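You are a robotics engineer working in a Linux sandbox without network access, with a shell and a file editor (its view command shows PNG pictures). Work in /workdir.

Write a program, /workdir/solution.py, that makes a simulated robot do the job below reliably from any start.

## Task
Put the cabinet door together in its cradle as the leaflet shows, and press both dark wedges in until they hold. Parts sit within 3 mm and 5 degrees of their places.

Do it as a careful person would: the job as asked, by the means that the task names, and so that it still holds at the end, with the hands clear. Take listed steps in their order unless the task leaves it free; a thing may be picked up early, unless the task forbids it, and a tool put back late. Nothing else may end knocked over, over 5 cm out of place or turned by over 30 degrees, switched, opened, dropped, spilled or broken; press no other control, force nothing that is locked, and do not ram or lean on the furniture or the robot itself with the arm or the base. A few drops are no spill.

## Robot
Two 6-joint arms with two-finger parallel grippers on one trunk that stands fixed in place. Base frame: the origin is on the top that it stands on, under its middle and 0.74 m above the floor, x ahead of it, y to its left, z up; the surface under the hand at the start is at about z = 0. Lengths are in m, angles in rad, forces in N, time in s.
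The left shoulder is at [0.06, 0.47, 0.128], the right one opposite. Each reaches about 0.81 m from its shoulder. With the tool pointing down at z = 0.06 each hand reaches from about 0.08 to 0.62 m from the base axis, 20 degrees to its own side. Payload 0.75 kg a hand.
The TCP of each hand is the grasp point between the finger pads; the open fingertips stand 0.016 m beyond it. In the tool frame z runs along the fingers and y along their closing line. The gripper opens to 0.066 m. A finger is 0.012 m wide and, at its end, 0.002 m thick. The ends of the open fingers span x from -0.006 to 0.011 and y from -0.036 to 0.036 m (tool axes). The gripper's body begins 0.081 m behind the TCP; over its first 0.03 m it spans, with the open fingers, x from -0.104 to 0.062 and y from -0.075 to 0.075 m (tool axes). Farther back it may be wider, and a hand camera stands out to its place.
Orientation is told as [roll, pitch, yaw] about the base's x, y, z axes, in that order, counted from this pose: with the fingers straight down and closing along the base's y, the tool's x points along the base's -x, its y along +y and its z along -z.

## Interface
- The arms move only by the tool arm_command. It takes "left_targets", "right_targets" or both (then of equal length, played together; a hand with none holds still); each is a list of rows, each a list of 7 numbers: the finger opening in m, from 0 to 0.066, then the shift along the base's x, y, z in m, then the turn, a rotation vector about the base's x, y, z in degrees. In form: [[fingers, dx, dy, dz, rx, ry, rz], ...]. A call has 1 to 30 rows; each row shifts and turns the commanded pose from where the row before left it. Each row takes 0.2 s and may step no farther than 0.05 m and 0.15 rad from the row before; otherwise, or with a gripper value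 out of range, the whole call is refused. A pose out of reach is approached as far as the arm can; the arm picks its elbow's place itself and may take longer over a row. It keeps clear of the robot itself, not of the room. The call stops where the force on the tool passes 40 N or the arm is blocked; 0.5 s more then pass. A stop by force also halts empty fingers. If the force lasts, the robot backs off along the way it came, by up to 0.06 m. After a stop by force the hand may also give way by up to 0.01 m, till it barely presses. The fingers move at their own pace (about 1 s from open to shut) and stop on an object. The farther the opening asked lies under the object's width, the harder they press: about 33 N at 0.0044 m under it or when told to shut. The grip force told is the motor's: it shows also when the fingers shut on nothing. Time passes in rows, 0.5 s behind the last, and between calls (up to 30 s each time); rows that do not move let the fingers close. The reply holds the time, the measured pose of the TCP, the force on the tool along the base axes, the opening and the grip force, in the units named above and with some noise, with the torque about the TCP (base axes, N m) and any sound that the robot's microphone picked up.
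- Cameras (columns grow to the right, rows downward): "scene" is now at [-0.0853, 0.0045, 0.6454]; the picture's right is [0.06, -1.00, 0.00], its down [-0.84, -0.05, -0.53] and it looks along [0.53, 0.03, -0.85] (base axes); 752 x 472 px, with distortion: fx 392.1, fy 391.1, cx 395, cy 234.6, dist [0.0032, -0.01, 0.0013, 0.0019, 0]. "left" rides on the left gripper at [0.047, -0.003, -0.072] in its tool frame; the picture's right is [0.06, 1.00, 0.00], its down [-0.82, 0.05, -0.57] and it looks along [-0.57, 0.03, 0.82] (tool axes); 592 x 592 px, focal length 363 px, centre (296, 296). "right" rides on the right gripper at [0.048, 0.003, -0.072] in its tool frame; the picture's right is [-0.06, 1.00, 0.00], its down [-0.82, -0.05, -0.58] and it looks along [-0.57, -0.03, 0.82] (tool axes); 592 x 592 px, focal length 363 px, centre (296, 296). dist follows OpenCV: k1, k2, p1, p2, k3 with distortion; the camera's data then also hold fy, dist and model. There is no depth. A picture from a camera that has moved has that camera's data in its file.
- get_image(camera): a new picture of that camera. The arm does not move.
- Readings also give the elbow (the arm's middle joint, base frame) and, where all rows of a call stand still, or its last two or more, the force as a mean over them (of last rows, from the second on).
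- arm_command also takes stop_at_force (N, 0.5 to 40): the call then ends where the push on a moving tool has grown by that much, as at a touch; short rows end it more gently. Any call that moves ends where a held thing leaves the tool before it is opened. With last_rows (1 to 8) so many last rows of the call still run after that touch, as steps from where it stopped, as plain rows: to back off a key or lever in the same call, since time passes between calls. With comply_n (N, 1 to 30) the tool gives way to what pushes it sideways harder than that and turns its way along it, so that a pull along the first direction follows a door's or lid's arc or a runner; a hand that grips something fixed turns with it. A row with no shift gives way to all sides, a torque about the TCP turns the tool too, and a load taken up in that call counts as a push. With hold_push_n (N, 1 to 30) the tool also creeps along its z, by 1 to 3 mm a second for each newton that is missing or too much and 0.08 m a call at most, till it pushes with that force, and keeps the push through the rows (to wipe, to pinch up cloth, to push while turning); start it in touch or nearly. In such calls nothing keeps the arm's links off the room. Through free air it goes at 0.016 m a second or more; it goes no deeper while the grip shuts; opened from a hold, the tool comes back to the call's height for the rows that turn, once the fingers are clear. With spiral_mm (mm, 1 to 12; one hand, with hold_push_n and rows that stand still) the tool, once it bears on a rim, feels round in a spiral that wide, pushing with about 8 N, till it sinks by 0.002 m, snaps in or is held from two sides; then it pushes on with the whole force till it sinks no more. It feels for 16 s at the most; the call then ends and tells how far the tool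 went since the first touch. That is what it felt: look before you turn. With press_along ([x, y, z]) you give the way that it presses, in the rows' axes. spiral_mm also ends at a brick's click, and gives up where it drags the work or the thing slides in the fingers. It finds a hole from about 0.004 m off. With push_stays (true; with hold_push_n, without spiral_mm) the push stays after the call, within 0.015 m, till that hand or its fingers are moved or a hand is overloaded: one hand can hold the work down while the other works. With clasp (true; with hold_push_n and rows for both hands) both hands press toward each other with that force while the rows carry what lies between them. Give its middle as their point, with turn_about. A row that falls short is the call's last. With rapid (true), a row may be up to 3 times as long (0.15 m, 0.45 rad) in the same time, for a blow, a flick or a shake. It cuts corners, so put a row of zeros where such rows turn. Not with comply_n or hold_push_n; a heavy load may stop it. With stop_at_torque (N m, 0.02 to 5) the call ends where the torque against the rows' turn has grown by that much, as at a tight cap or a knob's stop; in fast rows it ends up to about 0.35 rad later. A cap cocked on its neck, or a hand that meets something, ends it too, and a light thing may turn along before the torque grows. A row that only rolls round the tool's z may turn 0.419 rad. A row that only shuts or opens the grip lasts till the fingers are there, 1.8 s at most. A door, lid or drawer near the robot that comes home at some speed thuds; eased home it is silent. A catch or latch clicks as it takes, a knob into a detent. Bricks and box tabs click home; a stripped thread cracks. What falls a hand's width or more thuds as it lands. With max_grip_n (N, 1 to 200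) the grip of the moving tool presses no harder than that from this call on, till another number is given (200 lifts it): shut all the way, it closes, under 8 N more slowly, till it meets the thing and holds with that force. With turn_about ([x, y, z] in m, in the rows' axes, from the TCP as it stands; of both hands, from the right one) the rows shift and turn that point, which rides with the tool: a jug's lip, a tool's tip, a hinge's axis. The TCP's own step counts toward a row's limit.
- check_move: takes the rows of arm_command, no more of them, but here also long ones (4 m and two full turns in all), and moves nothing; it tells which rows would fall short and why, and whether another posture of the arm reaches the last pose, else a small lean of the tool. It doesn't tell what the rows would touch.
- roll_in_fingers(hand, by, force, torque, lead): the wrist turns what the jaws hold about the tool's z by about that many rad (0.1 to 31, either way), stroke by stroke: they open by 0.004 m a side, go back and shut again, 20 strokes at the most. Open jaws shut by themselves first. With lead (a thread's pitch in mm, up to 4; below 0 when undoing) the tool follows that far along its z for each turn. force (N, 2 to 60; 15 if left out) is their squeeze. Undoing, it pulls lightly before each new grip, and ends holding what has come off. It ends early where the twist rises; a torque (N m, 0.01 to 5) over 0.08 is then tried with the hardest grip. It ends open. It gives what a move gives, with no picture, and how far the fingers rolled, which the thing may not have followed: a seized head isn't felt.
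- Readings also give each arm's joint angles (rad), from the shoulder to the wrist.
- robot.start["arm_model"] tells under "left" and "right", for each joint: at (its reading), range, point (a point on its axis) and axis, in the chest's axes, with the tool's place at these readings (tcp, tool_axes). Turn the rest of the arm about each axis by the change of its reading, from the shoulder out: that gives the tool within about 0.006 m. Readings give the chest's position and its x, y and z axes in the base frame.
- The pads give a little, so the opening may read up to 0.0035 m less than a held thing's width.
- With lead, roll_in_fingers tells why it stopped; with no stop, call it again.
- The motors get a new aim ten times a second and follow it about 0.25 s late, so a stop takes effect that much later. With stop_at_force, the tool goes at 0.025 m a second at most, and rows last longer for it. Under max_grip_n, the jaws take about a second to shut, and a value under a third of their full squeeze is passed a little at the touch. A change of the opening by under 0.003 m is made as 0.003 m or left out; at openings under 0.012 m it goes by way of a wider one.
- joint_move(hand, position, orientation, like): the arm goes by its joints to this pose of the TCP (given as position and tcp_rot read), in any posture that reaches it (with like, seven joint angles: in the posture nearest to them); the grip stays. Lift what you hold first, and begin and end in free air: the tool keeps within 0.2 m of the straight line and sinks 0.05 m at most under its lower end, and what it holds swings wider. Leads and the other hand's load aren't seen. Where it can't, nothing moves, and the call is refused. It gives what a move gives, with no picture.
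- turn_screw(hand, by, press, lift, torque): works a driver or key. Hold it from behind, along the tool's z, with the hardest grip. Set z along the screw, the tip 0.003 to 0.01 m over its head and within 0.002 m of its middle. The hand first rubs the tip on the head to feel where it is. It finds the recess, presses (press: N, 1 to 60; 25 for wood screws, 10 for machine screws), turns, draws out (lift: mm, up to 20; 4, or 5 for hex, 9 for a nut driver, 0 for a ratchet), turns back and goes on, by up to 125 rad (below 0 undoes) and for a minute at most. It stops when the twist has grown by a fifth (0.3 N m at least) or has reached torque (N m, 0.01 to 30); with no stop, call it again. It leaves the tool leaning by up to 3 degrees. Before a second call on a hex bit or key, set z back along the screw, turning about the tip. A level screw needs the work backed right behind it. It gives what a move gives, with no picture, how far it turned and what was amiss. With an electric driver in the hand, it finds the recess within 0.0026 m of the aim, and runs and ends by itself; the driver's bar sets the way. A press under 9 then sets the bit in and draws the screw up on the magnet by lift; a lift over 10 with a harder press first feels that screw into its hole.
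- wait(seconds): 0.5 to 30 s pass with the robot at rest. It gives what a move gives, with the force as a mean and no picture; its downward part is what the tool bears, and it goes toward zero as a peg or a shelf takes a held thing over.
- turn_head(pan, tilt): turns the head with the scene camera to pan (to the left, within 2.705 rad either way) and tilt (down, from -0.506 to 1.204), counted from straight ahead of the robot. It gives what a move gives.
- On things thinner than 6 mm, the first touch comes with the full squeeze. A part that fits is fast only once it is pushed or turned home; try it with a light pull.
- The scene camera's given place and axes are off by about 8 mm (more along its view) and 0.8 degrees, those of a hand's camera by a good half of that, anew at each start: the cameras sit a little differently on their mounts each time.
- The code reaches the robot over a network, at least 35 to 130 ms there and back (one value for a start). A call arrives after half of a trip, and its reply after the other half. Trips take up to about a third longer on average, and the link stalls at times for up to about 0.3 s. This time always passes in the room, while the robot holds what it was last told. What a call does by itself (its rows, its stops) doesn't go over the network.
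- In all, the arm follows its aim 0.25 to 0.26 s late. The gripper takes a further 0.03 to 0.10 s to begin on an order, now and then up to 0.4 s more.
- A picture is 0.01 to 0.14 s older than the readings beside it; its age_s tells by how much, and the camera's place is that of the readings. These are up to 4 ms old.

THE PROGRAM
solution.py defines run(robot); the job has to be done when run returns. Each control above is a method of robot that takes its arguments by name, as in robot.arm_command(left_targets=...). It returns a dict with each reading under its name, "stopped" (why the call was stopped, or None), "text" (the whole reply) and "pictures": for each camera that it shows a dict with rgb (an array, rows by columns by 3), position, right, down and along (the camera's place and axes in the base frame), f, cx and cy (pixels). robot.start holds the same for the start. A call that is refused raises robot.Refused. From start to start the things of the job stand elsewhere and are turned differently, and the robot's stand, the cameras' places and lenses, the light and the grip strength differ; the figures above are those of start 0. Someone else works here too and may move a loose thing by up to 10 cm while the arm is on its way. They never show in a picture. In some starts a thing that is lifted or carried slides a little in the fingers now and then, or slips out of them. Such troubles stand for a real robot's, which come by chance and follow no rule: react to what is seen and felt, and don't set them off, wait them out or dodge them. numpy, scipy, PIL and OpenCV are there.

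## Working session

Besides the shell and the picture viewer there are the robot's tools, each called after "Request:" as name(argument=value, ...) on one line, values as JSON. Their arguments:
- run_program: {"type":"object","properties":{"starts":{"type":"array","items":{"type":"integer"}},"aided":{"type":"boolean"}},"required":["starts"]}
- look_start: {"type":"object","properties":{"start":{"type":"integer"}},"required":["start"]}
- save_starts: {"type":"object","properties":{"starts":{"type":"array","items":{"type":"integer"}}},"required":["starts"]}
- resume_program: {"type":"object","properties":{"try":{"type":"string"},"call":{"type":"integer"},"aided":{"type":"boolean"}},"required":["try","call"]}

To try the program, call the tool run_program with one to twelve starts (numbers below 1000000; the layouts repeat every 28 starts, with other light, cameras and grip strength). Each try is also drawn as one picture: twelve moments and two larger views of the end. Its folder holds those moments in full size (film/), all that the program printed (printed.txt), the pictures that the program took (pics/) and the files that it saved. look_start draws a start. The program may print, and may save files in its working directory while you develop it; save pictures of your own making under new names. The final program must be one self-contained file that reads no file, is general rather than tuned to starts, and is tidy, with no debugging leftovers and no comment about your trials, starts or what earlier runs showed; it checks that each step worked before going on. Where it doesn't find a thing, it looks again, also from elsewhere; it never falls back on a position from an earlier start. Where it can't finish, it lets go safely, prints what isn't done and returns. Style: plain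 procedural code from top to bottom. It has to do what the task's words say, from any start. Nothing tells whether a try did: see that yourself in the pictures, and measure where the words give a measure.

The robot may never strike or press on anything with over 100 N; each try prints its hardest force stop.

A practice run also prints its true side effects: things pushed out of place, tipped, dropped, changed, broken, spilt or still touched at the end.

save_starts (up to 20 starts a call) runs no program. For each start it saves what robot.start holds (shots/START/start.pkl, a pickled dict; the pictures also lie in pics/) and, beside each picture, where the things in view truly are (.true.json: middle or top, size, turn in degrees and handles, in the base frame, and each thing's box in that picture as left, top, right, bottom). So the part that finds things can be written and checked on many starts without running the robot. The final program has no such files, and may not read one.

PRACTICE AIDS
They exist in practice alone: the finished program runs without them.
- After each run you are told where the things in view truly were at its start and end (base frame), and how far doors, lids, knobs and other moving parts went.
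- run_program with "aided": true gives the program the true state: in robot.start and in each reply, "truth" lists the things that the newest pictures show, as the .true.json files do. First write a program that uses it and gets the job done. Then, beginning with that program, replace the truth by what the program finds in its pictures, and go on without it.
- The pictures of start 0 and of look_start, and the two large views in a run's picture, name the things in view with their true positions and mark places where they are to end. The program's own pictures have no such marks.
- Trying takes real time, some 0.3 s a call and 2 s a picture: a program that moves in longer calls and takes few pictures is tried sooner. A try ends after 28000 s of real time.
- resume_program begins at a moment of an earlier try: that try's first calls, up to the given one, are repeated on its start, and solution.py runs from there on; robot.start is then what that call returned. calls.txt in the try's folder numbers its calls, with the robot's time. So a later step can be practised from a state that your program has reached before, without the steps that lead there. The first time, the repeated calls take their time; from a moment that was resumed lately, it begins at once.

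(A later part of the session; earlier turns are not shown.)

```bash
cd /workdir; cat src/e_plan.py; cat src/g_find.py
```

```text
# ---------------------------------------------------------------- room to move

# Balls that cover the arm, as x, y, z and radius in millimetres in each link's frame.
FINGER_BALLS = np.array([
    (3, 1, 15, 1.5), (7, 1, 15, 1.5), (0, 2.5, 8, 2.5), (9, 2.5, 8, 2.5), (-2, 4, 0, 3.7), (10, 4, 0, 3.7),
    (-5, 6, -10, 5.5), (12, 6, -10, 5.5), (-9, 8.5, -22, 7.5), (14, 8.5, -22, 7.5), (-13, 11, -35, 10),
    (16, 11, -35, 10), (-14, 14, -50, 13), (15, 14, -50, 13), (-10, 15, -66, 13), (10, 15, -66, 13)]) / 1000
PALM_BALLS = np.array(
    [(x, y, -88, 16) for x in (-10, 10) for y in (-64, -42, -20, 0, 20, 42, 64)]
    + [(51, 0, -82, 15), (32, 0, -85, 9), (-8, 0, -118, 32), (-60, 0, -125, 24), (-85, 2, -120, 30),
       (-108, 2, -112, 28)]) / 1000
LINK_BALLS = {1: np.array([(0, 0, z, 28) for z in (120, 165, 210, 255)] + [(20, 0, 300, 45)]) / 1000,
              2: np.array([(0, 0, z, r) for z, r in ((0, 52), (50, 50), (95, 40), (135, 28), (170, 28),
                                                     (205, 38), (245, 38))]) / 1000,
              4: np.array([(0, 0, 0, 42), (0, 0, 40, 32)]) / 1000}
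LEVERS = np.array([0.6, 0.6, 0.5, 0.25, 0.3, 0.15])
PARKED = np.array([0.0, -0.6, 1.6, 0.0, 1.9, 0.0])
ROOM = 0.022


def hand_balls(opening):
    finger = FINGER_BALLS + [0, opening / 2, 0, 0]
    return np.vstack([finger, finger * [1, -1, 1, 1], PALM_BALLS])


def gaps_to(bodies, centres, radii):
    """For each row of balls, their least distance from the bodies; at most about ROOM."""
    points, sizes = centres.reshape(-1, 3), np.broadcast_to(radii, centres.shape[:-1]).ravel()
    gaps = np.full(len(points), ROOM + 0.01)
    for shape, frame in bodies:
        local = (points - frame[:3, 3]) @ frame[:3, :3]
        near = np.nonzero(np.maximum(shape["low"] - local, local - shape["high"]).max(1) - sizes < gaps)[0]
        if len(near):
            local = local[near]
            outside = np.maximum(shape["boxes"][:, 0] - local[:, None], local[:, None] - shape["boxes"][:, 1])
            to_box = np.linalg.norm(np.maximum(outside, 0), axis=2) + np.minimum(outside.max(2), 0)
            planes = shape["planes"]
            to_planes = (np.tensordot(local, planes[..., :3], (1, 2)) + planes[..., 3]).max(2)
            gaps[near] = np.minimum(gaps[near], np.maximum(to_box, to_planes).min(1) - sizes[near])
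    return gaps.reshape(centres.shape[:-1]).min(-1)


def placed_balls(axes, origin, balls):
    return balls[:, :3] @ np.swapaxes(axes, -1, -2) + origin[..., None, :]


def room_for(arm, joints, bodies, opening, load=None, floor=0.0):
    """The least clearance of the arm and its load, from the bodies and from itself, in each posture."""
    axes, origins = links(arm["hand"], np.reshape(joints, (-1, 6)), arm["errors"])
    own = hand_balls(opening) if load is None else np.vstack([hand_balls(opening), load])
    hand = placed_balls(axes[5], origins[5], own)
    limbs = np.concatenate([placed_balls(axes[k], origins[k], balls) for k, balls in LINK_BALLS.items()], 1)
    sizes = np.vstack(list(LINK_BALLS.values()))[:, 3]
    outer, outer_sizes = np.concatenate([hand, limbs[:, 5:]], 1), np.r_[own[:, 3], sizes[5:]]
    stands = STANDS + [(SHAPES["head"], pose())]
    inner = np.linalg.norm(hand[:, :, None] - limbs[:, None, :-2], axis=3) - own[:, 3, None] - sizes[:-2]
    return np.min([gaps_to(bodies + stands, outer, outer_sizes), gaps_to(bodies, limbs[:, :5], sizes[:5]),
                   (outer[..., 2] - outer_sizes).min(1) - floor, inner.min((1, 2)) + 0.015], 0)


def load_balls(shape, grip):
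    points = apply(grip, np.vstack([shape["skin"][:70], shape["points"][::len(shape["points"]) // 40 + 1]]))
    return np.c_[points, np.full(len(points), 0.002)]


def route(start, goal, room, rng):
    """Postures that lead from start to goal with room to spare, or None. room(postures) tells the clearance."""
    ends = np.array([start, goal])
    at_ends = np.minimum(room(ends), ROOM) - 0.002

    def passable(one, two):
        path = np.linspace(one, two, 2 + int(np.abs(two - one) @ LEVERS / 0.025))
        need = np.minimum((at_ends + 0.08 * np.abs(path[:, None] - ends) @ LEVERS).min(1), ROOM)
        return all((room(path[part]) >= need[part]).all() for part in (np.s_[2::5], np.s_[:]) if len(path[part]))

    trees, path = [[(start, None)], [(goal, None)]], [start, goal] if passable(start, goal) else None
    for attempt in range(900):
        if path:
            break
        grown, other = trees[attempt % 2], trees[1 - attempt % 2]
        aim = rng.uniform(np.maximum(ends.min(0) - 0.9, LOWEST), np.minimum(ends.max(0) + 0.9, HIGHEST))
        if attempt % 6 < 2:
            aim = grown[rng.integers(len(grown))][0] - rng.uniform(0, 0.4, 6) * [0, 1, 1, 0, 0, 0]
        parent = min(grown, key=lambda node: length((node[0] - aim) * LEVERS))
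        stride = min(1.0, rng.uniform(0.04, 0.3) / (length((aim - parent[0]) * LEVERS) + 1e-9))
        node = (np.clip(parent[0] + stride * (aim - parent[0]), LOWEST, HIGHEST), parent)
        if not passable(parent[0], node[0]):
            continue
        grown.append(node)
        twin = min(other, key=lambda near: length((near[0] - node[0]) * LEVERS))
        if passable(node[0], twin[0]):
            path = []
            for branch in (twin, node) if attempt % 2 else (node, twin):
                path.reverse()
                while branch:
                    path.append(branch[0])
                    branch = branch[1]
    if not path:
        return None
    short, at = [], 0
    while at < len(path) - 1:
        at = next(k for k in range(len(path) - 1, at, -1) if k == at + 1 or passable(path[at], path[k]))
        short.append(path[at])
    return short


def strain(joints):
    """A cost for postures near a stretched elbow, a straight wrist or a joint's end."""
    return (4 * np.maximum(0.75 - joints[..., 2], 0) + 4 * np.maximum(0.45 - np.abs(joints[..., 4]), 0)
            + 2 * np.maximum(0.25 - np.minimum(joints - LOWEST, HIGHEST - joints), 0).sum(-1)
            + 0.05 * np.abs(joints[..., 3]))


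def reachable(arm, tools):
    """For chains of tool poses (chains, poses, 4, 4): which of them the arm can follow, its joints, their strain."""
    joints = postures(arm["hand"], tools, arm["errors"])
    smooth = (np.abs(np.diff(joints, axis=2)) < 0.9).all((2, 3)) & np.isfinite(joints).all((2, 3))
    smooth &= ((np.abs(joints[..., 4]) > 0.15) & (joints[..., 2] > 0.5)).all(2)
    way, chain = np.nonzero(smooth)
    return chain, joints[way, chain], strain(joints[way, chain]).max(1, initial=0)


# ---------------------------------------------------------------- grasps

PINCH = np.array([0.003, 0.0, 0.008])       # the middle of the pads, in the tool's frame
BACK_OFF = 0.045

# Per kind: the axis that the fingers close along, the width there, and the places to pinch, in millimetres.
PINCHES = {
    "rail": [(0, 20, [(0, y, z) for y in (-12, 0, 12) for z in range(-48, 49, 16)]),
             (1, 45, [(x, 0, z) for x in (-4, 0, 4) for z in range(-48, 49, 16)]),
             (1, 27, [(x, 0, z) for x in (-1.5, 1.5) for z in (-76, 76)])],
    "panel": [(0, 16, [(0, y, z) for y in (-20, -10, 0, 10, 20) for z in range(-28, 29, 14)])],
    "upper stile": [(0, 20, [(0, y, z) for y in (-24, -12, 0, 12, 24) for z in (-12, 0, 8, 14, 18)]),
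                    (2, 45, [(x, y, 0) for x in (-3, 0, 3) for y in (-24, 0, 24)])],
    "wedge": [(0, 7.4, [(0, y, z) for y in (-4, 0, 4) for z in (-14, -6, 0, 3, 8, 14, 19)]),
              (1, 9.5, [(x, 0, z) for x in (-6.5, 0, 6.5) for z in (-12, 2, 14)])],
}
OFF_CENTRE = {"rail": 6, "panel": 15, "upper stile": 30, "wedge": 6}        # cost for each metre
HALF_TURNS = [pose(), turn(z=np.pi), turn(y=np.pi), turn(x=np.pi)]
SYMMETRIES = {"rail": HALF_TURNS, "middle rail": HALF_TURNS, "end rail": HALF_TURNS[::2], "panel": HALF_TURNS,
              "upper stile": HALF_TURNS[:2], "wedge": HALF_TURNS[:2]}


def make_grasps(kind):
    """Tool poses in the part's frame that hold it, with their widths and a cost for an unsure hold."""
    tools, widths, costs = [], [], []
    shape = SHAPES[kind]
    for axis, width, pinches in PINCHES[kind]:
        closing, first = np.eye(3)[axis], np.eye(3)[(axis + 1) % 3]
        for pinch in np.array(pinches) / 1000:
            for angle in np.radians(np.arange(0, 360, 15)):
                along = rotation(closing * angle) @ first
                shallow = max(0.0, 0.008 - np.delete(shape["high"] - np.abs(pinch), axis).min())
                for line in (closing, -closing):
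                    axes = np.array([np.cross(line, along), line, along]).T
                    tools.append(pose(axes, pinch - axes @ PINCH))
                    widths.append(width / 1000)
                    costs.append(length(pinch[:2] if kind == "upper stile" else pinch)
                                 * OFF_CENTRE[kind] + 100 * shallow + (width == 27))
    tools, widths, costs = np.array(tools), np.array(widths), np.array(costs)
    clear = np.zeros(len(tools), bool)
    for width in np.unique(widths):
        balls, these = hand_balls(width + 0.01), tools[widths == width]
        clear[widths == width] = gaps_to([(shape, pose())], placed_balls(these[:, :3, :3], these[:, :3, 3], balls),
                                         balls[:, 3]) > 0.0032
    return tools[clear], widths[clear], costs[clear]


GRASPS = {kind: make_grasps(kind) for kind in PINCHES}
GRASPS["end rail"] = GRASPS["middle rail"] = GRASPS["rail"]


def hands_apart(tools, width, tool, other_width):
    """Clearance between hands at these poses and one more hand, as each comes in or backs off."""
    balls = hand_balls(min(OPEN, width + 0.016))
    gaps = []
    for back, other_back, opening in ((0, 0, other_width), (0.02, 0, other_width), (BACK_OFF, 0, other_width),
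                                      (0, 0, other_width + 0.012), (0, 0.02, other_width + 0.012)):
        moved = tools @ shift(z=-back)
        gaps.append(gaps_to(hand_bodies(tool @ shift(z=-other_back), opening),
                            placed_balls(moved[:, :3, :3], moved[:, :3, 3], balls), balls[:, 3]))
    return np.min(gaps, 0)


# ---------------------------------------------------------------- finding the work

ABOVE_ALL, ABOVE_PARTS = 0.27, 0.12         # how high the hands keep while things are not yet found
LOOSE = {"leaflet": "leaflet", "upper stile": "upper stile", "rail 1": "rail", "rail 2": "rail", "rail 3": "rail"}


def lens_of(view):
    return {key: view[key] for key in ("focus", "centre", "size")}


def begin(robot):
    job = {"robot": robot, "rng": np.random.default_rng(0), "things": {}, "arms": {}, "floor": ABOVE_ALL,
           "scene": None, "table": {camera: [] for camera in ("scene", *HANDS)},
           "scene lens": lens_of(view_of(robot.start["pictures"]["scene"]))}
    for hand in HANDS:
        view = view_of(robot.start["pictures"][hand])
        arm = {"hand": hand, "errors": NO_ERRORS, "doubt": np.diag(ERROR_SPREAD ** 2), "sightings": [],
               "opening": OPEN, "held": None, "lens": lens_of(view)}
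        read_arm(arm, robot.start)
        arm["mount"] = inverse(tool_of(arm)) @ view["pose"]
        arm["lead"] = sag(arm, arm["joints"])
        arm["aim"] = arm["joints"] + arm["lead"]
        job["arms"][hand] = arm
    return job


def jig_things(frame):
    """The cradle at this pose, with its racks and what stands in them."""
    things = {name: {"kind": name, "pose": frame @ shift(*offset), "state": "fixed"} for name, offset in JIG.items()}
    for name, (rack, offset) in STOCK.items():
        things[name] = {"kind": name.split()[0], "pose": things[rack]["pose"] @ shift(*offset), "state": "loose"}
    return things


def find_jig(job):
    """Takes the arms out of the way and finds the cradle and its racks with the scene camera."""
    for arm in job["arms"].values():
        bend = max(0.9 - arm["joints"][2], 0)
        if arm["joints"][1] > PARKED[1]:
            swing(job, arm, arm["joints"] + [0, -0.3 - 0.55 * bend, bend, 0, -0.45 * bend, 0])
    for arm in job["arms"].values():
        park(job, arm)
    for pan, tilt in ((0, 1.0), (0.1, 0.92), (-0.1, 1.08), (0, 0.96)):
        call(job, "turn_head", pan=pan, tilt=tilt)
        view, = pictures(job, "scene")
        fits = []
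        for kind in ("cradle", "racks"):
            for frame, _ in likely_poses([view], SHAPES[kind], [], True, 3, job["rng"]):
                bodies = bodies_of({"things": jig_things(frame)})
                camera = view["pose"]
                for doubt in (spread_of(0.012, 0.025), spread_of(0.004, 0.008)):
                    found = fit_camera(view, bodies[:len(JIG)], bodies[len(JIG):], camera, doubt, job["rng"])
                    camera = found["pose"]
                for _ in range(4 if found["support"] > 0.6 else 0):
                    doubt = np.linalg.inv(found["weight"] / 20 + np.linalg.inv(spread_of(0.01, 0.02)))
                    found = fit_camera(view, bodies[:len(JIG)], bodies[len(JIG):], found["pose"], doubt, job["rng"])
                fits.append((found["support"] * (found["count"] > 150), inverse(frame) @ found["pose"]))
        support, camera = max(fits, key=lambda fit: fit[0], default=(0, None))
        if support > 0.6:
            told = view["pose"] @ inverse(camera)
            job["jig"] = pose(about(2, np.arctan2(told[1, 0], told[0, 0])), (told[0, 3], told[1, 3], 0))
            job["scene"] = job["jig"] @ camera, spread_of(0.001, 0.002)
            job["things"] = jig_things(job["jig"])
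            job["things"].update({name: {"kind": kind, "state": "lost"} for name, kind in LOOSE.items()})
            return True
    raise RuntimeError("the cradle can't be found")


def jig_points(job):
    """Points on the tops of the cradle and the racks."""
    tops = []
    for name in JIG:
        points = skin_of(job["things"][name])[:10]
        tops.append(np.c_[points[:, :2], np.full(10, SHAPES[name]["high"][2] + 0.001)])
    return np.vstack(tops)


def survey(job):
    """Calibrates each arm from a number of viewpoints, then finds the loose things in those pictures."""
    views = pictures(job, "scene")
    for arm in job["arms"].values():
        def news(view, joints):
            slope = camera_model(arm, joints)[1]
            unsure = np.linalg.solve(spread_of(0.001, 0.003), slope @ arm["doubt"] @ slope.T)
            return 0.08 * np.linalg.slogdet(np.eye(6) + unsure)[1]

        for attempt in range(14):
            if len(arm["sightings"]) < 6 or attempt < 2:
                views += look_at(job, arm, jig_points(job), (0.36, 0.55), news)
        park(job, arm)
        if len(arm["sightings"]) < 6:
            raise RuntimeError(f"the {arm['hand']} hand's camera doesn't make out the cradle")
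    search(job, [view for view in views if view.get("fitted")])
    return True


def search(job, views):
    """Looks round, from more and more places, until all lost things are found."""
    rng = job["rng"]
    spots = np.c_[rng.uniform(TABLE_AREA[0] + 0.1, TABLE_AREA[1] - 0.08, (60, 2)), np.full(60, 0.01)]
    for attempt in range(14):
        hint = None
        for name, thing in job["things"].items():
            if thing["state"] != "lost":
                continue
            shape, card = SHAPES[thing["kind"]], thing["kind"] == "leaflet"
            found = find(views, shape, bodies_of(job), rng, card)
            if not found or found["score"] < (0.35 if card else 0.75) or found["support"] < (0.3 if card else 0.55):
                hint = found and apply(found["pose"], shape["skin"][:40])
                break
            thing.update(pose=found["pose"], state="loose")
        else:
            job["floor"] = 0.0
            return
        job["floor"] = ABOVE_ALL if card else ABOVE_PARTS
        if hint is None or attempt % 3 == 2:
            seen = sum(showing(view, spots, bodies_of(job)) for view in views) + rng.random(len(spots))
            hint = spots[seen.argmin()] + rng.normal(size=(30, 3)) * [0.05, 0.05, 0]
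        arm = job["arms"]["left" if hint[:, 1].mean() + rng.normal() * 0.1 > 0 else "right"]
        views = views + look_at(job, arm, hint, (0.22, 0.45), new_angle(views, hint.mean(0)))
        park(job, arm)
    raise RuntimeError(f"the {thing['kind']} can't be found")


def new_angle(views, point):
    """A liking for viewpoints from which the point has not been seen yet."""
    ways = np.array([unit(view["pose"][:3, 3] - point) for view in views])
    return lambda view, joints: min(np.linalg.norm(ways - unit(view["pose"][:3, 3] - point), axis=1).min(), 0.8)


def lose(job, name):
    job["things"][name]["state"] = "lost"
    raise RuntimeError(f"the {job['things'][name]['kind']} is not where it was")


def check_loose(job):
    """Sees with the scene camera whether the loose things still lie where they were, and finds them if not."""
    for arm in job["arms"].values():
        park(job, arm)
    view, = pictures(job, "scene")
    for name, thing in job["things"].items():
        if thing["state"] == "loose" and thing["kind"] != "wedge":
            points = apply(thing["pose"], SHAPES[thing["kind"]]["skin"])
            points = points[showing(view, points, bodies_of(job, name))]
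            bare = off_colour(view, colours_at(view, project(view, points)[0]), TABLE) <= 0
            if len(points) > 30 and bare.mean() > 0.3:
                thing["state"] = "lost"
    search(job, [view] + look_round(job))


def look_round(job):
    """A picture from each hand, if anything is lost."""
    views = []
    lost = [thing for thing in job["things"].values() if thing["state"] == "lost"]
    for thing in lost[:1]:
        job["floor"] = ABOVE_ALL if thing["kind"] == "leaflet" else ABOVE_PARTS
        around = thing["pose"][:3, 3] * [1, 1, 0] + job["rng"].normal(size=(40, 3)) * [0.08, 0.08, 0]
        for arm in job["arms"].values():
            views += look_at(job, arm, around, (0.3, 0.5), lambda view, joints: 0)
            park(job, arm)
    return views
```

```bash
cd /workdir; cat src/f_move.py
```

```text
# ---------------------------------------------------------------- moving

# A joint starts to move only once its aim leads it by this much, beyond what its load asks for.
FRICTION = np.array([0.0048, 0.0105, 0.0075, 0.003, 0.0025, 0.005])
JERK = np.array([0.001, 0.0015, 0.003, 0.002, 0.002, 0.003])        # how far from its goal it then stops
GIVE = np.array([0.0035, 0.0035, 0.0028, 0.018, 0.012, 0.03])       # radians for each N m


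def bodies_of(job, *without):
    """Shapes and poses of the things, but for the named ones."""
    return [(SHAPES[thing["kind"]], thing["pose"]) for name, thing in job["things"].items()
            if name not in without and thing["state"] != "lost"]


def tool_of(arm):
    return tool_pose(arm["hand"], arm["joints"], arm["errors"])


def holder_of(job, name):
    return next((arm for arm in job["arms"].values() if arm["held"] == name), None)


def call(job, control, **arguments):
    """Calls the robot and keeps its readings. Raises RuntimeError on a stop or if a held part is gone."""
    reply = getattr(job["robot"], control)(**arguments)
    for hand, arm in job["arms"].items():
        read_arm(arm, reply)
        if reply["stopped"] and (arguments.get("hand") == hand or hand + "_targets" in arguments):
            arm["aim"] = arm["joints"].copy()
    for arm in job["arms"].values():
        if arm["held"]:
            thing = job["things"][arm["held"]]
            thing["pose"] = tool_of(arm) @ arm["grip"]
            if arm["width"] < 0.003:
                arm["held"] = None
                thing["state"] = "lost"
                raise RuntimeError(f"the {thing['kind']} slipped out of the hand")
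    if reply["stopped"]:
        raise RuntimeError(f"a move was stopped: {reply['stopped']}")
    return reply


def read_arm(arm, reply):
    """Keeps the joint readings, made finer by the reading of the tool's place."""
    hand = arm["hand"]
    joints = np.delete(reply[hand + "_joint angles"], 2)
    axes, origins = links(hand, joints, NO_ERRORS)
    slopes = joint_slopes(hand, axes, origins, origins[5])[:3]
    miss = reply[hand + "_position"] - origins[5]
    arm["joints"] = joints + slopes.T @ np.linalg.solve(slopes @ slopes.T + 0.01 * np.eye(3), miss)
    arm["width"] = reply[hand + "_width"]
    arm["force"] = np.array(reply[hand + "_contact_force"])


def send(job, arm, aims):
    """Leads the arm through these joint aims, a row for each."""
    for first in range(0, len(aims), 30):
        rows = []
        for aim in aims[first:first + 30]:
            step = difference(tool_pose(arm["hand"], aim, NO_ERRORS), tool_pose(arm["hand"], arm["aim"], NO_ERRORS))
            parts = 1 + int(max(length(step[:3]) / 0.045, length(step[3:]) / 0.14))
            rows += [[arm["opening"], *(step[:3] / parts).tolist(), *np.degrees(step[3:] / parts).tolist()]] * parts
            arm["aim"] = aim
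        for start in range(0, len(rows), 30):
            call(job, "arm_command", **{arm["hand"] + "_targets": rows[start:start + 30]})


def set_fingers(job, arm, opening):
    opening = float(np.clip(opening, 0, OPEN))
    if opening != arm["opening"]:
        arm["opening"] = opening
        send(job, arm, [arm["aim"]])


def sag(arm, joints):
    """The lead that the joints need to bear the arm's own weight."""
    axes, origins = links(arm["hand"], joints, NO_ERRORS)
    lifts = joint_slopes(arm["hand"], axes, origins, origins[5] - 0.1 * axes[5][:, 2])[2]
    return lifts * [0, 0.038, 0.028, 0.085, 0.07, 0]


def swing(job, arm, goal, splits=0):
    """One straight move in joint space; in halves or by rows if the robot refuses it."""
    start, aim = arm["joints"], goal + sag(arm, goal)
    tool = tool_pose(arm["hand"], aim, NO_ERRORS)
    axes = tool[:3, :3] @ TOOL_DOWN
    angles = np.arctan2([axes[2, 1], -axes[2, 0], axes[1, 0]], [axes[2, 2], length(axes[:2, 0]), axes[0, 0]])
    try:
        before, arm["aim"] = arm["aim"], aim
        call(job, "joint_move", hand=arm["hand"], position=tool[:3, 3].tolist(), orientation=angles.tolist(),
             like=np.insert(aim, 2, 0).tolist())
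    except job["robot"].Refused:
        arm["aim"] = before
        if splits < 2:
            swing(job, arm, (start + goal) / 2, splits + 1)
            return swing(job, arm, goal, splits + 1)
        send(job, arm, np.linspace(before, aim, 2 + int(np.abs(aim - before).max() / 0.06))[1:])
    if np.abs(difference(tool, tool_pose(arm["hand"], arm["joints"], NO_ERRORS))).max() > 0.1:
        raise RuntimeError(f"the {arm['hand']} arm did not get to its posture")
    seen = aim - arm["joints"] - FRICTION * np.sign(goal - start) - sag(arm, goal)
    arm["lead"] = sag(arm, goal) + np.clip(0.4 * seen, -0.004, 0.004) * (np.abs(goal - start) > 0.04)


def obstacles_for(job, arm, *without):
    return bodies_of(job, arm["held"], *without) + arm_bodies(job["arms"][OTHER[arm["hand"]]])


def load_of(job, arm):
    return load_balls(SHAPES[job["things"][arm["held"]]["kind"]], arm["grip"]) if arm["held"] else None


def way_out(arm, joints, room):
    """Postures that begin with these and take the hand straight back or up, out of a tight place."""
    tool = tool_pose(arm["hand"], joints, arm["errors"])
    best, most = joints[None], room(joints)[0]
    least = most - 0.002
    for way in (np.array([0, 0, 1]), -tool[:3, 2]):
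        tools = np.array([shift(*way * 0.01 * k) @ tool for k in range(13)])
        path = postures(arm["hand"], tools, arm["errors"])[int(joints[4] < 0)]
        for count in range(2, len(path) + 1):
            if most > ROOM or not (np.abs(path[count - 1] - path[count - 2]) < 0.25).all():
                break
            here = room(path[count - 1])[0]
            if here < least:
                break
            if here > most + 0.002:
                best, most = path[:count], here
    return best


def travel(job, arm, goal):
    """Takes the arm and what it holds to a posture, round everything that is known."""
    if np.abs(goal - arm["joints"]).max() < 0.04:
        return
    bodies, load = obstacles_for(job, arm), load_of(job, arm)

    def room(joints):
        return room_for(arm, joints, bodies, arm["width"], load, job["floor"])

    leaving, coming = way_out(arm, arm["joints"], room), way_out(arm, goal, room)[::-1]
    path = route(leaving[-1], coming[0], room, job["rng"])
    if path is None:
        raise RuntimeError(f"no free way for the {arm['hand']} arm")
    lead_along(job, arm, leaving[1:])
    for corner in path:
        for stage in np.linspace(arm["joints"], corner, 2 + int(np.abs(corner - arm["joints"]) @ LEVERS / 1.1))[1:]:
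            swing(job, arm, stage)
    if np.abs(arm["joints"] - coming[0]).max() > 0.15:
        raise RuntimeError(f"the {arm['hand']} arm did not get to its posture")
    lead_along(job, arm, coming[1:], free=True)


def park(job, arm):
    travel(job, arm, PARKED)


def lead_along(job, arm, path, free=False):
    """Leads the joints through these postures, making up for their friction and sag. In free air it learns the sag."""
    if not len(path):
        return
    before = arm["joints"]
    lead = np.clip(arm["aim"] - before, arm["lead"] - FRICTION - 0.005, arm["lead"] + FRICTION + 0.005)
    aims = []
    for joints, step in zip(path, np.diff(np.vstack([before, path]), axis=0)):
        way = np.sign(step) * (np.abs(step) * min(len(path), 3) > 0.001)
        wanted = arm["lead"] + FRICTION * way
        lead = np.where(way * (wanted - lead) > 0, wanted, lead)
        aims.append(joints + lead)
    send(job, arm, aims)
    arm["lead"] = arm["lead"] + sag(arm, path[-1]) - sag(arm, before)
    if free and np.abs(path[-1] - arm["joints"]).max() < 0.012:
        seen = arm["aim"] - arm["joints"] - FRICTION * way
        arm["lead"] = arm["lead"] + 0.35 * (seen - arm["lead"]) * (way * (arm["joints"] - before) > 0.003)


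def follow(job, arm, tools, free=False):
    """Leads the tool through these poses, which lie close to one another."""
    path = postures(arm["hand"], np.array(tools), arm["errors"])[int(arm["joints"][4] < 0)]
    if not (np.abs(np.diff(np.vstack([arm["joints"], path]), axis=0)) < 0.4).all():
        raise RuntimeError(f"the {arm['hand']} arm can't follow a straight line here")
    lead_along(job, arm, path, free)


def steer(job, arm, goal, free=False):
    """Leads the tool along a straight line."""
    start = tool_of(arm)
    change = difference(goal, start)
    count = 1 + int(max(length(change[:3]), 0.2 * length(change[3:])) / 0.01)
    follow(job, arm, [nudged(start, change * k / count) for k in range(1, count + 1)], free)


def edge_toward(job, arm, goal, points, weights, free):
    """A short move with only those joints whose help outweighs their jerk. Gives False if there are none.

    The weights tell how much a miss of the tool's given points counts, along the base's axes.
    """
    tool = tool_of(arm)
    axes, origins = links(arm["hand"], arm["joints"], arm["errors"])
    scale = np.array(weights) / np.sqrt(len(points))
    slopes = [joint_slopes(arm["hand"], axes, origins, point) for point in apply(tool, points)]
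    slopes = np.vstack([scale[:, None] * slope[:3] for slope in slopes] + [0.06 * slopes[0][3:]])
    miss = np.r_[(scale * (apply(goal, points) - apply(tool, points))).ravel(), 0.06 * difference(goal, tool)[3:]]
    best, least = None, miss @ miss
    for chosen in (np.arange(1, 64)[:, None] >> np.arange(6) & 1):
        used = slopes * chosen
        step = np.linalg.solve(used.T @ used + 1e-5 * np.eye(6), used.T @ miss)
        left = ((miss - used @ step) ** 2).sum() + ((used * JERK) ** 2).sum()
        if left < least:
            best, least = step, left
    if best is not None:
        lead_along(job, arm, arm["joints"] + np.outer([0.5, 1], best), free)
    return best is not None


def settle(job, arm, goal, points=(PINCH,), weights=(1, 1, 1), tries=5):
    """Brings the tool's given points as near to their goal as the joints allow. Gives the miss that is left."""
    if length(difference(goal, tool_of(arm)) * [1, 1, 1, 0.2, 0.2, 0.2]) > 0.008:
        steer(job, arm, goal, free=True)
    for _ in range(tries):
        if not edge_toward(job, arm, goal, points, weights, True):
            break
    return np.linalg.norm((apply(goal, points) - apply(tool_of(arm), points)) * weights, axis=1).max()


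def press(job, arm, point, force):
    """Lets the tool's given point bear with this force on what it touches."""
    axes, origins = links(arm["hand"], arm["joints"], arm["errors"])
    torques = force @ joint_slopes(arm["hand"], axes, origins, apply(tool_of(arm), point))[:3]
    aim = arm["joints"] + arm["lead"] + GIVE * torques + FRICTION * np.clip(torques / 0.5, -1, 1) * 0.8
    send(job, arm, np.linspace(arm["aim"], aim, 2 + int(np.abs(aim - arm["aim"]).max() / 0.015))[1:])


# ---------------------------------------------------------------- looking

def snap(job, camera):
    """A picture whose camera pose is fitted to the cradle and racks; this also calibrates the camera or arm."""
    view = view_of(job["robot"].get_image(camera=camera)["pictures"][camera])
    view["robot"] = STANDS + [body for arm in job["arms"].values() for body in arm_bodies(arm)]
    arm = job["arms"].get(camera)
    jitter = spread_of(0.0004, 0.0012)
    if arm:
        view["pose"], slope = camera_model(arm, arm["joints"])
        doubt, wide = slope @ arm["doubt"] @ slope.T + 2 * jitter, spread_of(0.008, 0.04)
    else:
        view["pose"], doubt = job["scene"] or (view["pose"], spread_of(0.008, 0.015))
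        wide = spread_of(0.008, 0.015)
    colour = table_colour(view, bodies_of(job))
    if colour is not None and len(job["table"][camera]) < 7:
        job["table"][camera].append(colour)
    usual = np.median(job["table"][camera] or job["table"]["scene"], 0)
    view["table"] = usual if colour is None else usual - usual.mean() + colour.mean()
    fixed = [(SHAPES[thing["kind"]], thing["pose"]) for thing in job["things"].values() if thing["state"] == "fixed"]
    if not fixed:
        return view
    others = bodies_of(job, *JIG)
    found = fit_camera(view, fixed, others, view["pose"], doubt, job["rng"])
    for _ in range(3):
        if found["support"] < 0.55 and found["count"] > 60 and (not arm or len(arm["sightings"]) < 6):
            again = fit_camera(view, fixed, others, view["pose"], wide, job["rng"])
            found = again if again["support"] > found["support"] else found
    if found["support"] >= 0.55 and found["count"] > 30:
        view.update(pose=found["pose"], fitted=True)
        if not arm:
            job["scene"] = view["pose"], 2 * jitter
        elif found["count"] > 60:
            trust = np.linalg.inv(np.linalg.inv(found["weight"] / 4 + np.eye(6)) + jitter)
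            arm["sightings"].append((arm["joints"], view["pose"], trust))
            calibrate(arm)
    return view


def pictures(job, *cameras):
    call(job, "wait", seconds=0.5)
    return [snap(job, camera) for camera in cameras]


def singly(job, *cameras):
    """Pictures as groups of one, to be fitted one after another."""
    return [[view] for view in pictures(job, *cameras)]


def viewpoint(job, arm, points, distance, liking, without=(), keep_off=()):
    """The posture from which the hand's camera best shows the points; liking(view, joints) adds to the choice."""
    rng, middle = job["rng"], points.mean(0)
    count = 1500
    rise, heading = rng.uniform(0.15, 1.45, count), rng.uniform(-np.pi, np.pi, count)
    axes = about(2, heading) @ about(1, np.pi / 2 + rise) @ about(2, rng.uniform(-np.pi, np.pi, count))
    cameras = np.tile(np.eye(4), (count, 1, 1))
    cameras[:, :3, 3] = middle - axes[..., 2] * rng.uniform(*distance, (count, 1))
    cameras[:, :3, :3] = axes @ about(0, -rng.uniform(0.0, 0.4, count))
    _, joints, cost = reachable(arm, (cameras @ inverse(arm["mount"]))[:, None])
    joints = joints[:, 0]
    cost = 0.2 * cost + 0.08 * np.abs(joints - arm["joints"]) @ LEVERS
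    kept = np.nonzero(cost < np.quantile(np.r_[cost, 9], 0.7))[0][:300]
    if len(kept):
        bodies = obstacles_for(job, arm) + list(keep_off)
        kept = kept[room_for(arm, joints[kept], bodies, arm["width"], None, job["floor"]) > ROOM + 0.005][:100]
    best, most = None, -np.inf
    for index in kept:
        view = {**arm["lens"], "pose": camera_model(arm, joints[index])[0],
                "robot": STANDS + arm_bodies(arm, joints[index])[:2] + arm_bodies(job["arms"][OTHER[arm["hand"]]])}
        shown = showing(view, points, bodies_of(job, *without)).mean()
        worth = shown + liking(view, joints[index]) - cost[index] if shown > 0.2 else -np.inf
        if worth > most:
            best, most = joints[index], worth
    return best


def look_at(job, arm, points, distance, liking, without=(), keep_off=()):
    """Takes the free hand to a good viewpoint and gives its picture in a list, or an empty list."""
    set_fingers(job, arm, OPEN)
    joints = viewpoint(job, arm, points, distance, liking, without, keep_off)
    if joints is None:
        return []
    travel(job, arm, joints)
    return pictures(job, arm["hand"])


def skin_of(thing):
    return apply(thing["pose"], SHAPES[thing["kind"]]["skin"][:40])


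def refit(job, name, groups, doubt):
    """Fits a thing to one group of views after another, about where it should be; the last counts most.

    Keeps the new pose, and gives True, if some group bears it out.
    """
    thing = job["things"][name]
    shape, others = SHAPES[thing["kind"]], bodies_of(job, name)
    seen = False
    for views in filter(None, groups):
        best = None
        for scale in (1, 3, 3, 6, 10):
            found = fit_body(views, shape, others, thing["pose"], doubt * scale ** 2, job["rng"])
            if scale > 1:
                found = fit_body(views, shape, others, found["pose"], doubt, job["rng"])
            if not best or found["support"] + found["worth"] > best["support"] + best["worth"] + 0.02:
                best = found
            if best["count"] < 8 or (scale > 1 and best["support"] > 0.7):
                break
        if best["support"] > 0.5:
            thing["pose"], seen = best["pose"], True
            doubt = np.linalg.inv(np.linalg.inv(doubt) + best["weight"] / 4) + spread_of(0.0012, 0.006)
    arm = holder_of(job, name)
    if arm:
        arm["grip"] = inverse(tool_of(arm)) @ thing["pose"]
    return seen


def measure_held(job, arm, *groups):
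    """Finds how the part lies in the hand. It can slide between the pads and turn about their line."""
    tool, thing = tool_of(arm), job["things"][arm["held"]]
    carry = carried_to(apply(tool, PINCH), thing["pose"][:3, 3])
    doubt = carry @ own_spread(tool, np.array([0.003, 0.0015, 0.003]), np.array([0.015, 0.04, 0.015])) @ carry.T
    if not refit(job, arm["held"], groups, doubt):
        raise RuntimeError(f"the {thing['kind']} can't be made out in the hand")
```

```bash
cd /workdir; cat src/h_carry.py
```

```text
# ---------------------------------------------------------------- choosing holds

LIFT = np.array([0, 0, 0.065])
HOVER = 0.012           # above the height at which a part begins to enter
HAND_OVER = 1.2         # its cost against that of awkward holds

# Per kind: its leading points; the heights above its seat at which they pass a rim, at which it is checked
# and at which it is let go; how far from its middle and how hard it is pushed home.
FITS = {"rail": {"tips": [(0, 0, -RAIL_END)], "rims": (0.044, 0.035), "check": 0.0, "release": 0.0, "push": (0, 15)},
        "panel": {"tips": [(0, -0.06, -0.068), (0, 0.06, -0.068)], "rims": (0.173, 0.129, 0.009),
                  "check": 0.02, "release": 0.02, "push": (0.015, 15)},
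        "upper stile": {"tips": [(0, -PITCH, -0.0225), (0, PITCH, -0.0225)], "rims": (0.044, 0.035, 0.008),
                        "check": 0.0, "release": 0.0, "push": (0.1, 20)},
        "wedge": {"tips": [(0, 0, -WEDGE_END)], "rims": (0.038,), "check": 0.026, "release": 0.018, "push": (0, 30)}}
FITS["end rail"] = FITS["middle rail"] = FITS["rail"]


def seats_for(job, kind):
    """The poses in the door that are still free for this kind of part."""
    ends = [shift(y=-PITCH, z=RAIL_HEIGHT), turn(z=np.pi) @ shift(y=-PITCH, z=RAIL_HEIGHT)]
    wedge = shift(y=0.168, z=DOOR_TOP - 0.0144) @ turn(x=-np.arctan(3 / 48))
    seats = {"rail": ends + [shift(z=RAIL_HEIGHT)], "end rail": ends, "middle rail": [shift(z=RAIL_HEIGHT)],
             "panel": [shift(y=side * PITCH / 2, z=PANEL_HEIGHT) for side in (1, -1)],
             "upper stile": [shift(z=UPPER_HEIGHT)], "wedge": [wedge, turn(z=np.pi) @ wedge]}[kind]
    taken = [thing["seat"][:3, 3] for thing in job["things"].values() if thing["state"] == "placed"]
    return [seat for seat in (job["jig"] @ seat for seat in seats)
            if all(length(seat[:3, 3] - place) > 0.01 for place in taken)]


def holds(arm, tools, widths, way, bodies):
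    """Those of the tool poses that the arm can come in to and can carry from along way.

    Gives their numbers, their postures (backed off, at the part, half way, at the end of the way) and costs.
    """
    chains = np.stack([tools @ shift(z=-BACK_OFF), tools, shift(*way / 2) @ tools, shift(*way) @ tools], 1)
    index, joints, cost = reachable(arm, chains)
    room = np.full(len(index), ROOM)
    for stage in (1, 0, 2, 3):
        for width in np.unique(widths):
            alive = (room > 0.001) & (widths[index] == width)
            if alive.any():
                room[alive] = np.minimum(room[alive], room_for(arm, joints[alive, stage], bodies, width + 0.01))
    kept = room > 0.001
    return index[kept], joints[kept], (cost + 90 * np.maximum(0.008 - room, 0))[kept]


def seat_holds(job, arm, name, seat, tools, widths):
    """Like holds, for putting the part into this seat; the tool poses are given in the seat's frame."""
    fit = FITS[job["things"][name]["kind"]]
    return holds(arm, seat @ shift(z=fit["release"]) @ tools, widths,
                 seat[:3, 2] * (fit["rims"][0] + HOVER - fit["release"]), bodies_of(job, name))


def good_grasps(job, arm, name):
    """The grasps with which this arm could put the part into a free seat, with their widths and costs."""
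    kind = job["things"][name]["kind"]
    tools, widths, costs = GRASPS[kind]
    good = []
    for seat in seats_for(job, kind):
        index, _, cost = seat_holds(job, arm, name, seat, tools, widths)
        good += [(flip @ tools[index], widths[index], costs[index] + cost) for flip in SYMMETRIES[kind]]
    return [np.concatenate(part) for part in zip(*good)]


def some_of(costs, count, rng):
    """Numbers of the cheapest and of some others."""
    order = np.argsort(costs)
    return np.r_[order[:count // 3], rng.permutation(order[count // 3:])[:count - count // 3]].astype(int)


def partners(grasps, tool, width, count, rng):
    """Those of the grasps with which a second hand can take the part from this hold."""
    index = np.nonzero(grasps[0][:, :3, 2] @ tool[:3, 2] < 0.4)[0]
    index = index[some_of(grasps[2][index], count, rng)]
    tools, widths, costs = (part[index] for part in grasps)
    apart = np.zeros(len(index))
    for each in np.unique(widths):
        apart[widths == each] = hands_apart(tools[widths == each], each, tool, width)
    kept = apart > 0.002
    return tools[kept], widths[kept], (costs + 60 * np.maximum(0.012 - apart, 0))[kept]


def plan_pick(job, name, onward=True):
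    """The cheapest way to pick the part up, counting the hand-overs on its way into the door, or None."""
    thing, rng = job["things"][name], job["rng"]
    good = {hand: good_grasps(job, arm, name) if onward else GRASPS[thing["kind"]] for hand, arm in job["arms"].items()}
    plans = []
    for hand, arm in job["arms"].items():
        for direct, (tools, widths, costs) in ((True, good[hand]), (False, GRASPS[thing["kind"]])):
            index, joints, cost = holds(arm, thing["pose"] @ tools, widths, LIFT, bodies_of(job, name))
            cost = cost + costs[index] + rng.uniform(0, 0.05 + 0.3 * thing.get("misses", 0), len(index))
            for k in some_of(cost, 3 if direct else 60, rng):
                total = cost[k] + (0 if direct else HAND_OVER)
                if total > min((plan["cost"] for plan in plans), default=np.inf):
                    continue
                if not direct:
                    after = partners(good[OTHER[hand]], tools[index[k]], widths[index[k]], 200, rng)[2]
                    total += after.min(initial=3 * HAND_OVER)
                plans.append({"cost": total, "arm": arm, "grasp": tools[index[k]], "width": widths[index[k]],
                              "joints": joints[k]})
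    return min(plans, key=lambda plan: plan["cost"], default=None)


def midair(job, arm, count):
    """Poses for the held part out in the open, with the arm's postures there and backed off, and their costs."""
    frames = np.tile(np.eye(4), (count, 1, 1))
    frames[:, :3, :3] = Rotation.from_quat(job["rng"].normal(size=(count, 4))).as_matrix()
    frames[:, :3, 3] = job["rng"].uniform((0.12, -0.15, 0.26), (0.4, 0.15, 0.44), (count, 3))
    tools = frames @ inverse(arm["grip"])
    index, joints, cost = reachable(arm, np.stack([tools, tools @ shift(z=-BACK_OFF)], 1))
    return frames[index], joints, cost + 0.15 * np.abs(joints[:, 0] - arm["joints"]) @ LEVERS


def plan_hand_over(job, giver, grasps):
    """Where the other hand can take the held part with one of these grasps, or None."""
    taker, rng = job["arms"][OTHER[giver["hand"]]], job["rng"]
    tools, widths, costs = partners(grasps, inverse(giver["grip"]), giver["width"], 600, rng)
    if not len(tools):
        return None
    frames, joints, cost = midair(job, giver, 12000)
    grasp = np.argsort(costs)[(rng.random(len(frames)) ** 2 * len(tools)).astype(int)]
    takes = frames @ tools[grasp]
    index, other_joints, other_cost = reachable(taker, np.stack([takes @ shift(z=-BACK_OFF), takes], 1))
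    bodies, load = bodies_of(job, giver["held"]), load_of(job, giver)
    for k in np.argsort(cost[index] + other_cost + costs[grasp[index]])[:150]:
        giving, taking = joints[index[k]], other_joints[k]
        if (room_for(giver, giving, bodies + arm_bodies(taker, taking[1])[3:], OPEN, load).min() > ROOM
                and room_for(taker, taking, bodies + arm_bodies(giver, giving[0])[3:], OPEN).min() > ROOM):
            return {"giving": giving[0], "joints": taking, "grasp": tools[grasp[index[k]]],
                    "width": widths[grasp[index[k]]], "arm": taker}
    return None


# ---------------------------------------------------------------- taking parts

def widest(arm, joints, width, bodies):
    """An opening that leaves room both round a part of this width and to the bodies."""
    openings = np.minimum(width + np.array([0.024, 0.018, 0.014, 0.01]), OPEN)
    rooms = [min(room_for(arm, joints, bodies, opening).min(), (opening - width) / 2) for opening in openings]
    return openings[int(np.argmax(np.round(rooms, 3)))]


def back_off(job, arm):
    steer(job, arm, tool_of(arm) @ shift(z=-BACK_OFF))


def close_on(job, name, plan):
    """Goes in from the backed-off pose and shuts the fingers on the part; backs off again if that fails."""
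    arm, opening = plan["arm"], plan["arm"]["opening"]
    goal = job["things"][name]["pose"] @ plan["grasp"]
    settle(job, arm, goal @ shift(z=-0.03), tries=1)
    for back in (0.02, 0.01, 0):
        steer(job, arm, goal @ shift(z=-back))
        if length(difference(goal @ shift(z=-back), tool_of(arm))[:3]) > 0.006:
            break
    else:
        if settle(job, arm, goal, tries=3) < 0.004:
            set_fingers(job, arm, 0)
            call(job, "wait", seconds=0.5)
            if -0.0045 < arm["width"] - plan["width"] < 0.0025 and arm["width"] > 0.003:
                return
            set_fingers(job, arm, opening)
    back_off(job, arm)
    raise RuntimeError(f"the fingers did not get hold of the {job['things'][name]['kind']}")


def check_unmoved(thing, before, grasp, leeway=1):
    change = difference(thing["pose"] @ grasp, before @ grasp) / leeway
    if length(change[:3]) > 0.01 or length(change[3:]) > 0.15:
        raise RuntimeError(f"the {thing['kind']} has shifted")


def pick(job, name, plan):
    arm, thing = plan["arm"], job["things"][name]
    thing["misses"] = thing.get("misses", 0) + 1
    set_fingers(job, arm, widest(arm, plan["joints"][:2], plan["width"], bodies_of(job, name)))
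    travel(job, arm, plan["joints"][0])
    before = thing["pose"]
    if not refit(job, name, singly(job, "scene", arm["hand"]), spread_of(0.002, 0.015)):
        lose(job, name)
    check_unmoved(thing, before, plan["grasp"])
    close_on(job, name, plan)
    arm.update(held=name, grip=inverse(plan["grasp"]))
    thing.update(state="held", misses=0)
    steer(job, arm, shift(*LIFT) @ tool_of(arm))
    measure_held(job, arm, *singly(job, "scene", arm["hand"]))


def hand_over(job, giver, plan):
    taker, name = plan["arm"], giver["held"]
    park(job, taker)
    travel(job, giver, plan["giving"])
    set_fingers(job, taker, plan["width"] + 0.016)
    planned = job["things"][name]["pose"]
    measure_held(job, giver, *singly(job, giver["hand"], "scene"))
    check_unmoved(job["things"][name], planned, plan["grasp"])
    travel(job, taker, plan["joints"][0])
    measure_held(job, giver, *singly(job, taker["hand"]))
    close_on(job, name, plan)
    giver["held"] = None
    taker.update(held=name, grip=inverse(plan["grasp"]))
    set_fingers(job, giver, giver["width"] + 0.012)
    back_off(job, giver)
    measure_held(job, taker, *singly(job, "scene", taker["hand"]))
    park(job, giver)


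def door_to_come(job, kind):
    """The parts that will stand in the cradle by the time that this kind of part is wanted."""
    kinds = ("rail", "panel") if kind == "upper stile" else ("rail",)
    return [(SHAPES[each], seat) for each in kinds for seat in seats_for(job, each)]


def set_down(job, arm):
    """Lays the held part on a free spot of the table, where it can be taken again beside the growing door."""
    name, rng, count = arm["held"], job["rng"], 6000
    thing = job["things"][name]
    shape = SHAPES[thing["kind"]]
    rests = np.array([pose()] if thing["kind"] == "upper stile" else
                     [turn(*way * np.pi / 2) for way in np.vstack([np.eye(3)[:2], -np.eye(3)[:2]])])
    frames = rests[rng.integers(len(rests), size=count)]
    frames[:, :3, :3] = about(2, rng.uniform(-np.pi, np.pi, count)) @ frames[:, :3, :3]
    frames[:, :2, 3] = rng.uniform((0.05, -0.3), (0.55, 0.4), (count, 2))
    frames[:, 2, 3] = np.abs(frames[:, 2, :3]) @ shape["high"]
    bodies = bodies_of(job, name) + door_to_come(job, thing["kind"])
    rim = load_balls(shape, pose())
    room = gaps_to(bodies + STANDS, placed_balls(frames[:, :3, :3], frames[:, :3, 3], rim), rim[:, 3])
    frames, room = frames[room > 0.012], room[room > 0.012]
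    index, joints, cost = holds(arm, frames @ inverse(arm["grip"]), np.full(len(frames), arm["width"] + 0.01), LIFT, bodies)
    if not len(index):
        raise RuntimeError(f"there is no free spot for the {thing['kind']}")
    cost = cost - 40 * room[index] + 0.5 * np.abs(joints[:, 1] - arm["joints"]) @ LEVERS
    frame, joints = frames[index[cost.argmin()]], joints[cost.argmin()]
    park(job, job["arms"][OTHER[arm["hand"]]])
    travel(job, arm, joints[-1])
    measure_held(job, arm, *singly(job, arm["hand"], "scene"))
    settle(job, arm, shift(z=0.008) @ frame @ inverse(arm["grip"]), tries=1)
    steer(job, arm, shift(z=-0.003) @ frame @ inverse(arm["grip"]))
    arm["held"] = None
    thing.update(state="loose", pose=frame, moves=thing.get("moves", 0) + 1)
    set_fingers(job, arm, widest(arm, joints[:2], arm["width"], bodies_of(job, name)))
    back_off(job, arm)
    if not refit(job, name, singly(job, arm["hand"], "scene"), spread_of(0.002, 0.015)):
        lose(job, name)


def edge_points(side):
    """Rows of points across one edge of a rail: its two rims, and between them where a groove would be."""
    return np.array([[(x, side * 0.0225, z) for x in (-0.007, -0.0025, 0, 0.0025, 0.007)]
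                     for z in np.linspace(-0.052, 0.052, 21)])


def show_edge(job, arm, side):
    """Turns one edge of the held rail to the scene camera, and gives the picture."""
    frames, joints, cost = midair(job, arm, 12000)
    sights = np.einsum("nij,ni->nj", frames[:, :3, :3], job["scene"][0][:3, 3] - frames[:, :3, 3])
    far = np.linalg.norm(sights, axis=1)
    sights /= far[:, None]
    cost = cost + 4 * far + 3 * np.abs(np.abs(sights[:, 0]) - 0.45) + 9 * np.maximum(0.6 - side * sights[:, 1], 0)
    best = np.argsort(cost)[:250]
    best = best[room_for(arm, joints[best, 0], obstacles_for(job, arm), arm["width"], load_of(job, arm)) > ROOM]
    if not len(best):
        raise RuntimeError("the rail can't be turned to the camera")
    for k in best:
        view = {**job["scene lens"], "pose": job["scene"][0], "robot": arm_bodies(arm, joints[k, 0])}
        shown = showing(view, apply(frames[k], edge_points(side)).reshape(-1, 3), []).reshape(-1, 5).all(1)
        cost[k] += 10 * max(0.55 - shown.mean(), 0)
    travel(job, arm, joints[best[cost[best].argmin()], 0])
    views = pictures(job, "scene")
    measure_held(job, arm, views)
    return views[0]


def groove_contrast(job, name, view, side):
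    """How much the middle of this edge of the rail differs in brightness from its rims."""
    points = apply(job["things"][name]["pose"], edge_points(side).reshape(-1, 3))
    shown = showing(view, points, bodies_of(job, name)).reshape(-1, 5).all(1)
    light = np.log(colours_at(view, project(view, points)[0]).mean(1) + 4).reshape(-1, 5)[shown]
    if len(light) < 5:
        return None
    light = np.median(light - light[:, [0, 4]].mean(1, keepdims=True), 0)
    return np.abs(light[1:4]).max() - abs(light[0])


def read_grooves(job, arm):
    """Finds out which edges of the held rail have a groove, and so which rail it is."""
    name = arm["held"]
    grooved = {}
    for side in (1, -1):
        for _ in range(4):
            contrast = groove_contrast(job, name, show_edge(job, arm, side), side)
            if contrast is not None and not 0.12 < contrast < 0.3:
                grooved[side] = contrast >= 0.3
                break
    kind = "middle rail" if all(grooved.values()) else "end rail"
    if len(grooved) < 2 or not any(grooved.values()) or not seats_for(job, kind):
        raise RuntimeError("the rail's grooves can't be made out")
    if not grooved[1]:
        arm["grip"] = arm["grip"] @ turn(z=np.pi)
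    job["things"][name].update(kind=kind, pose=tool_of(arm) @ arm["grip"])
```

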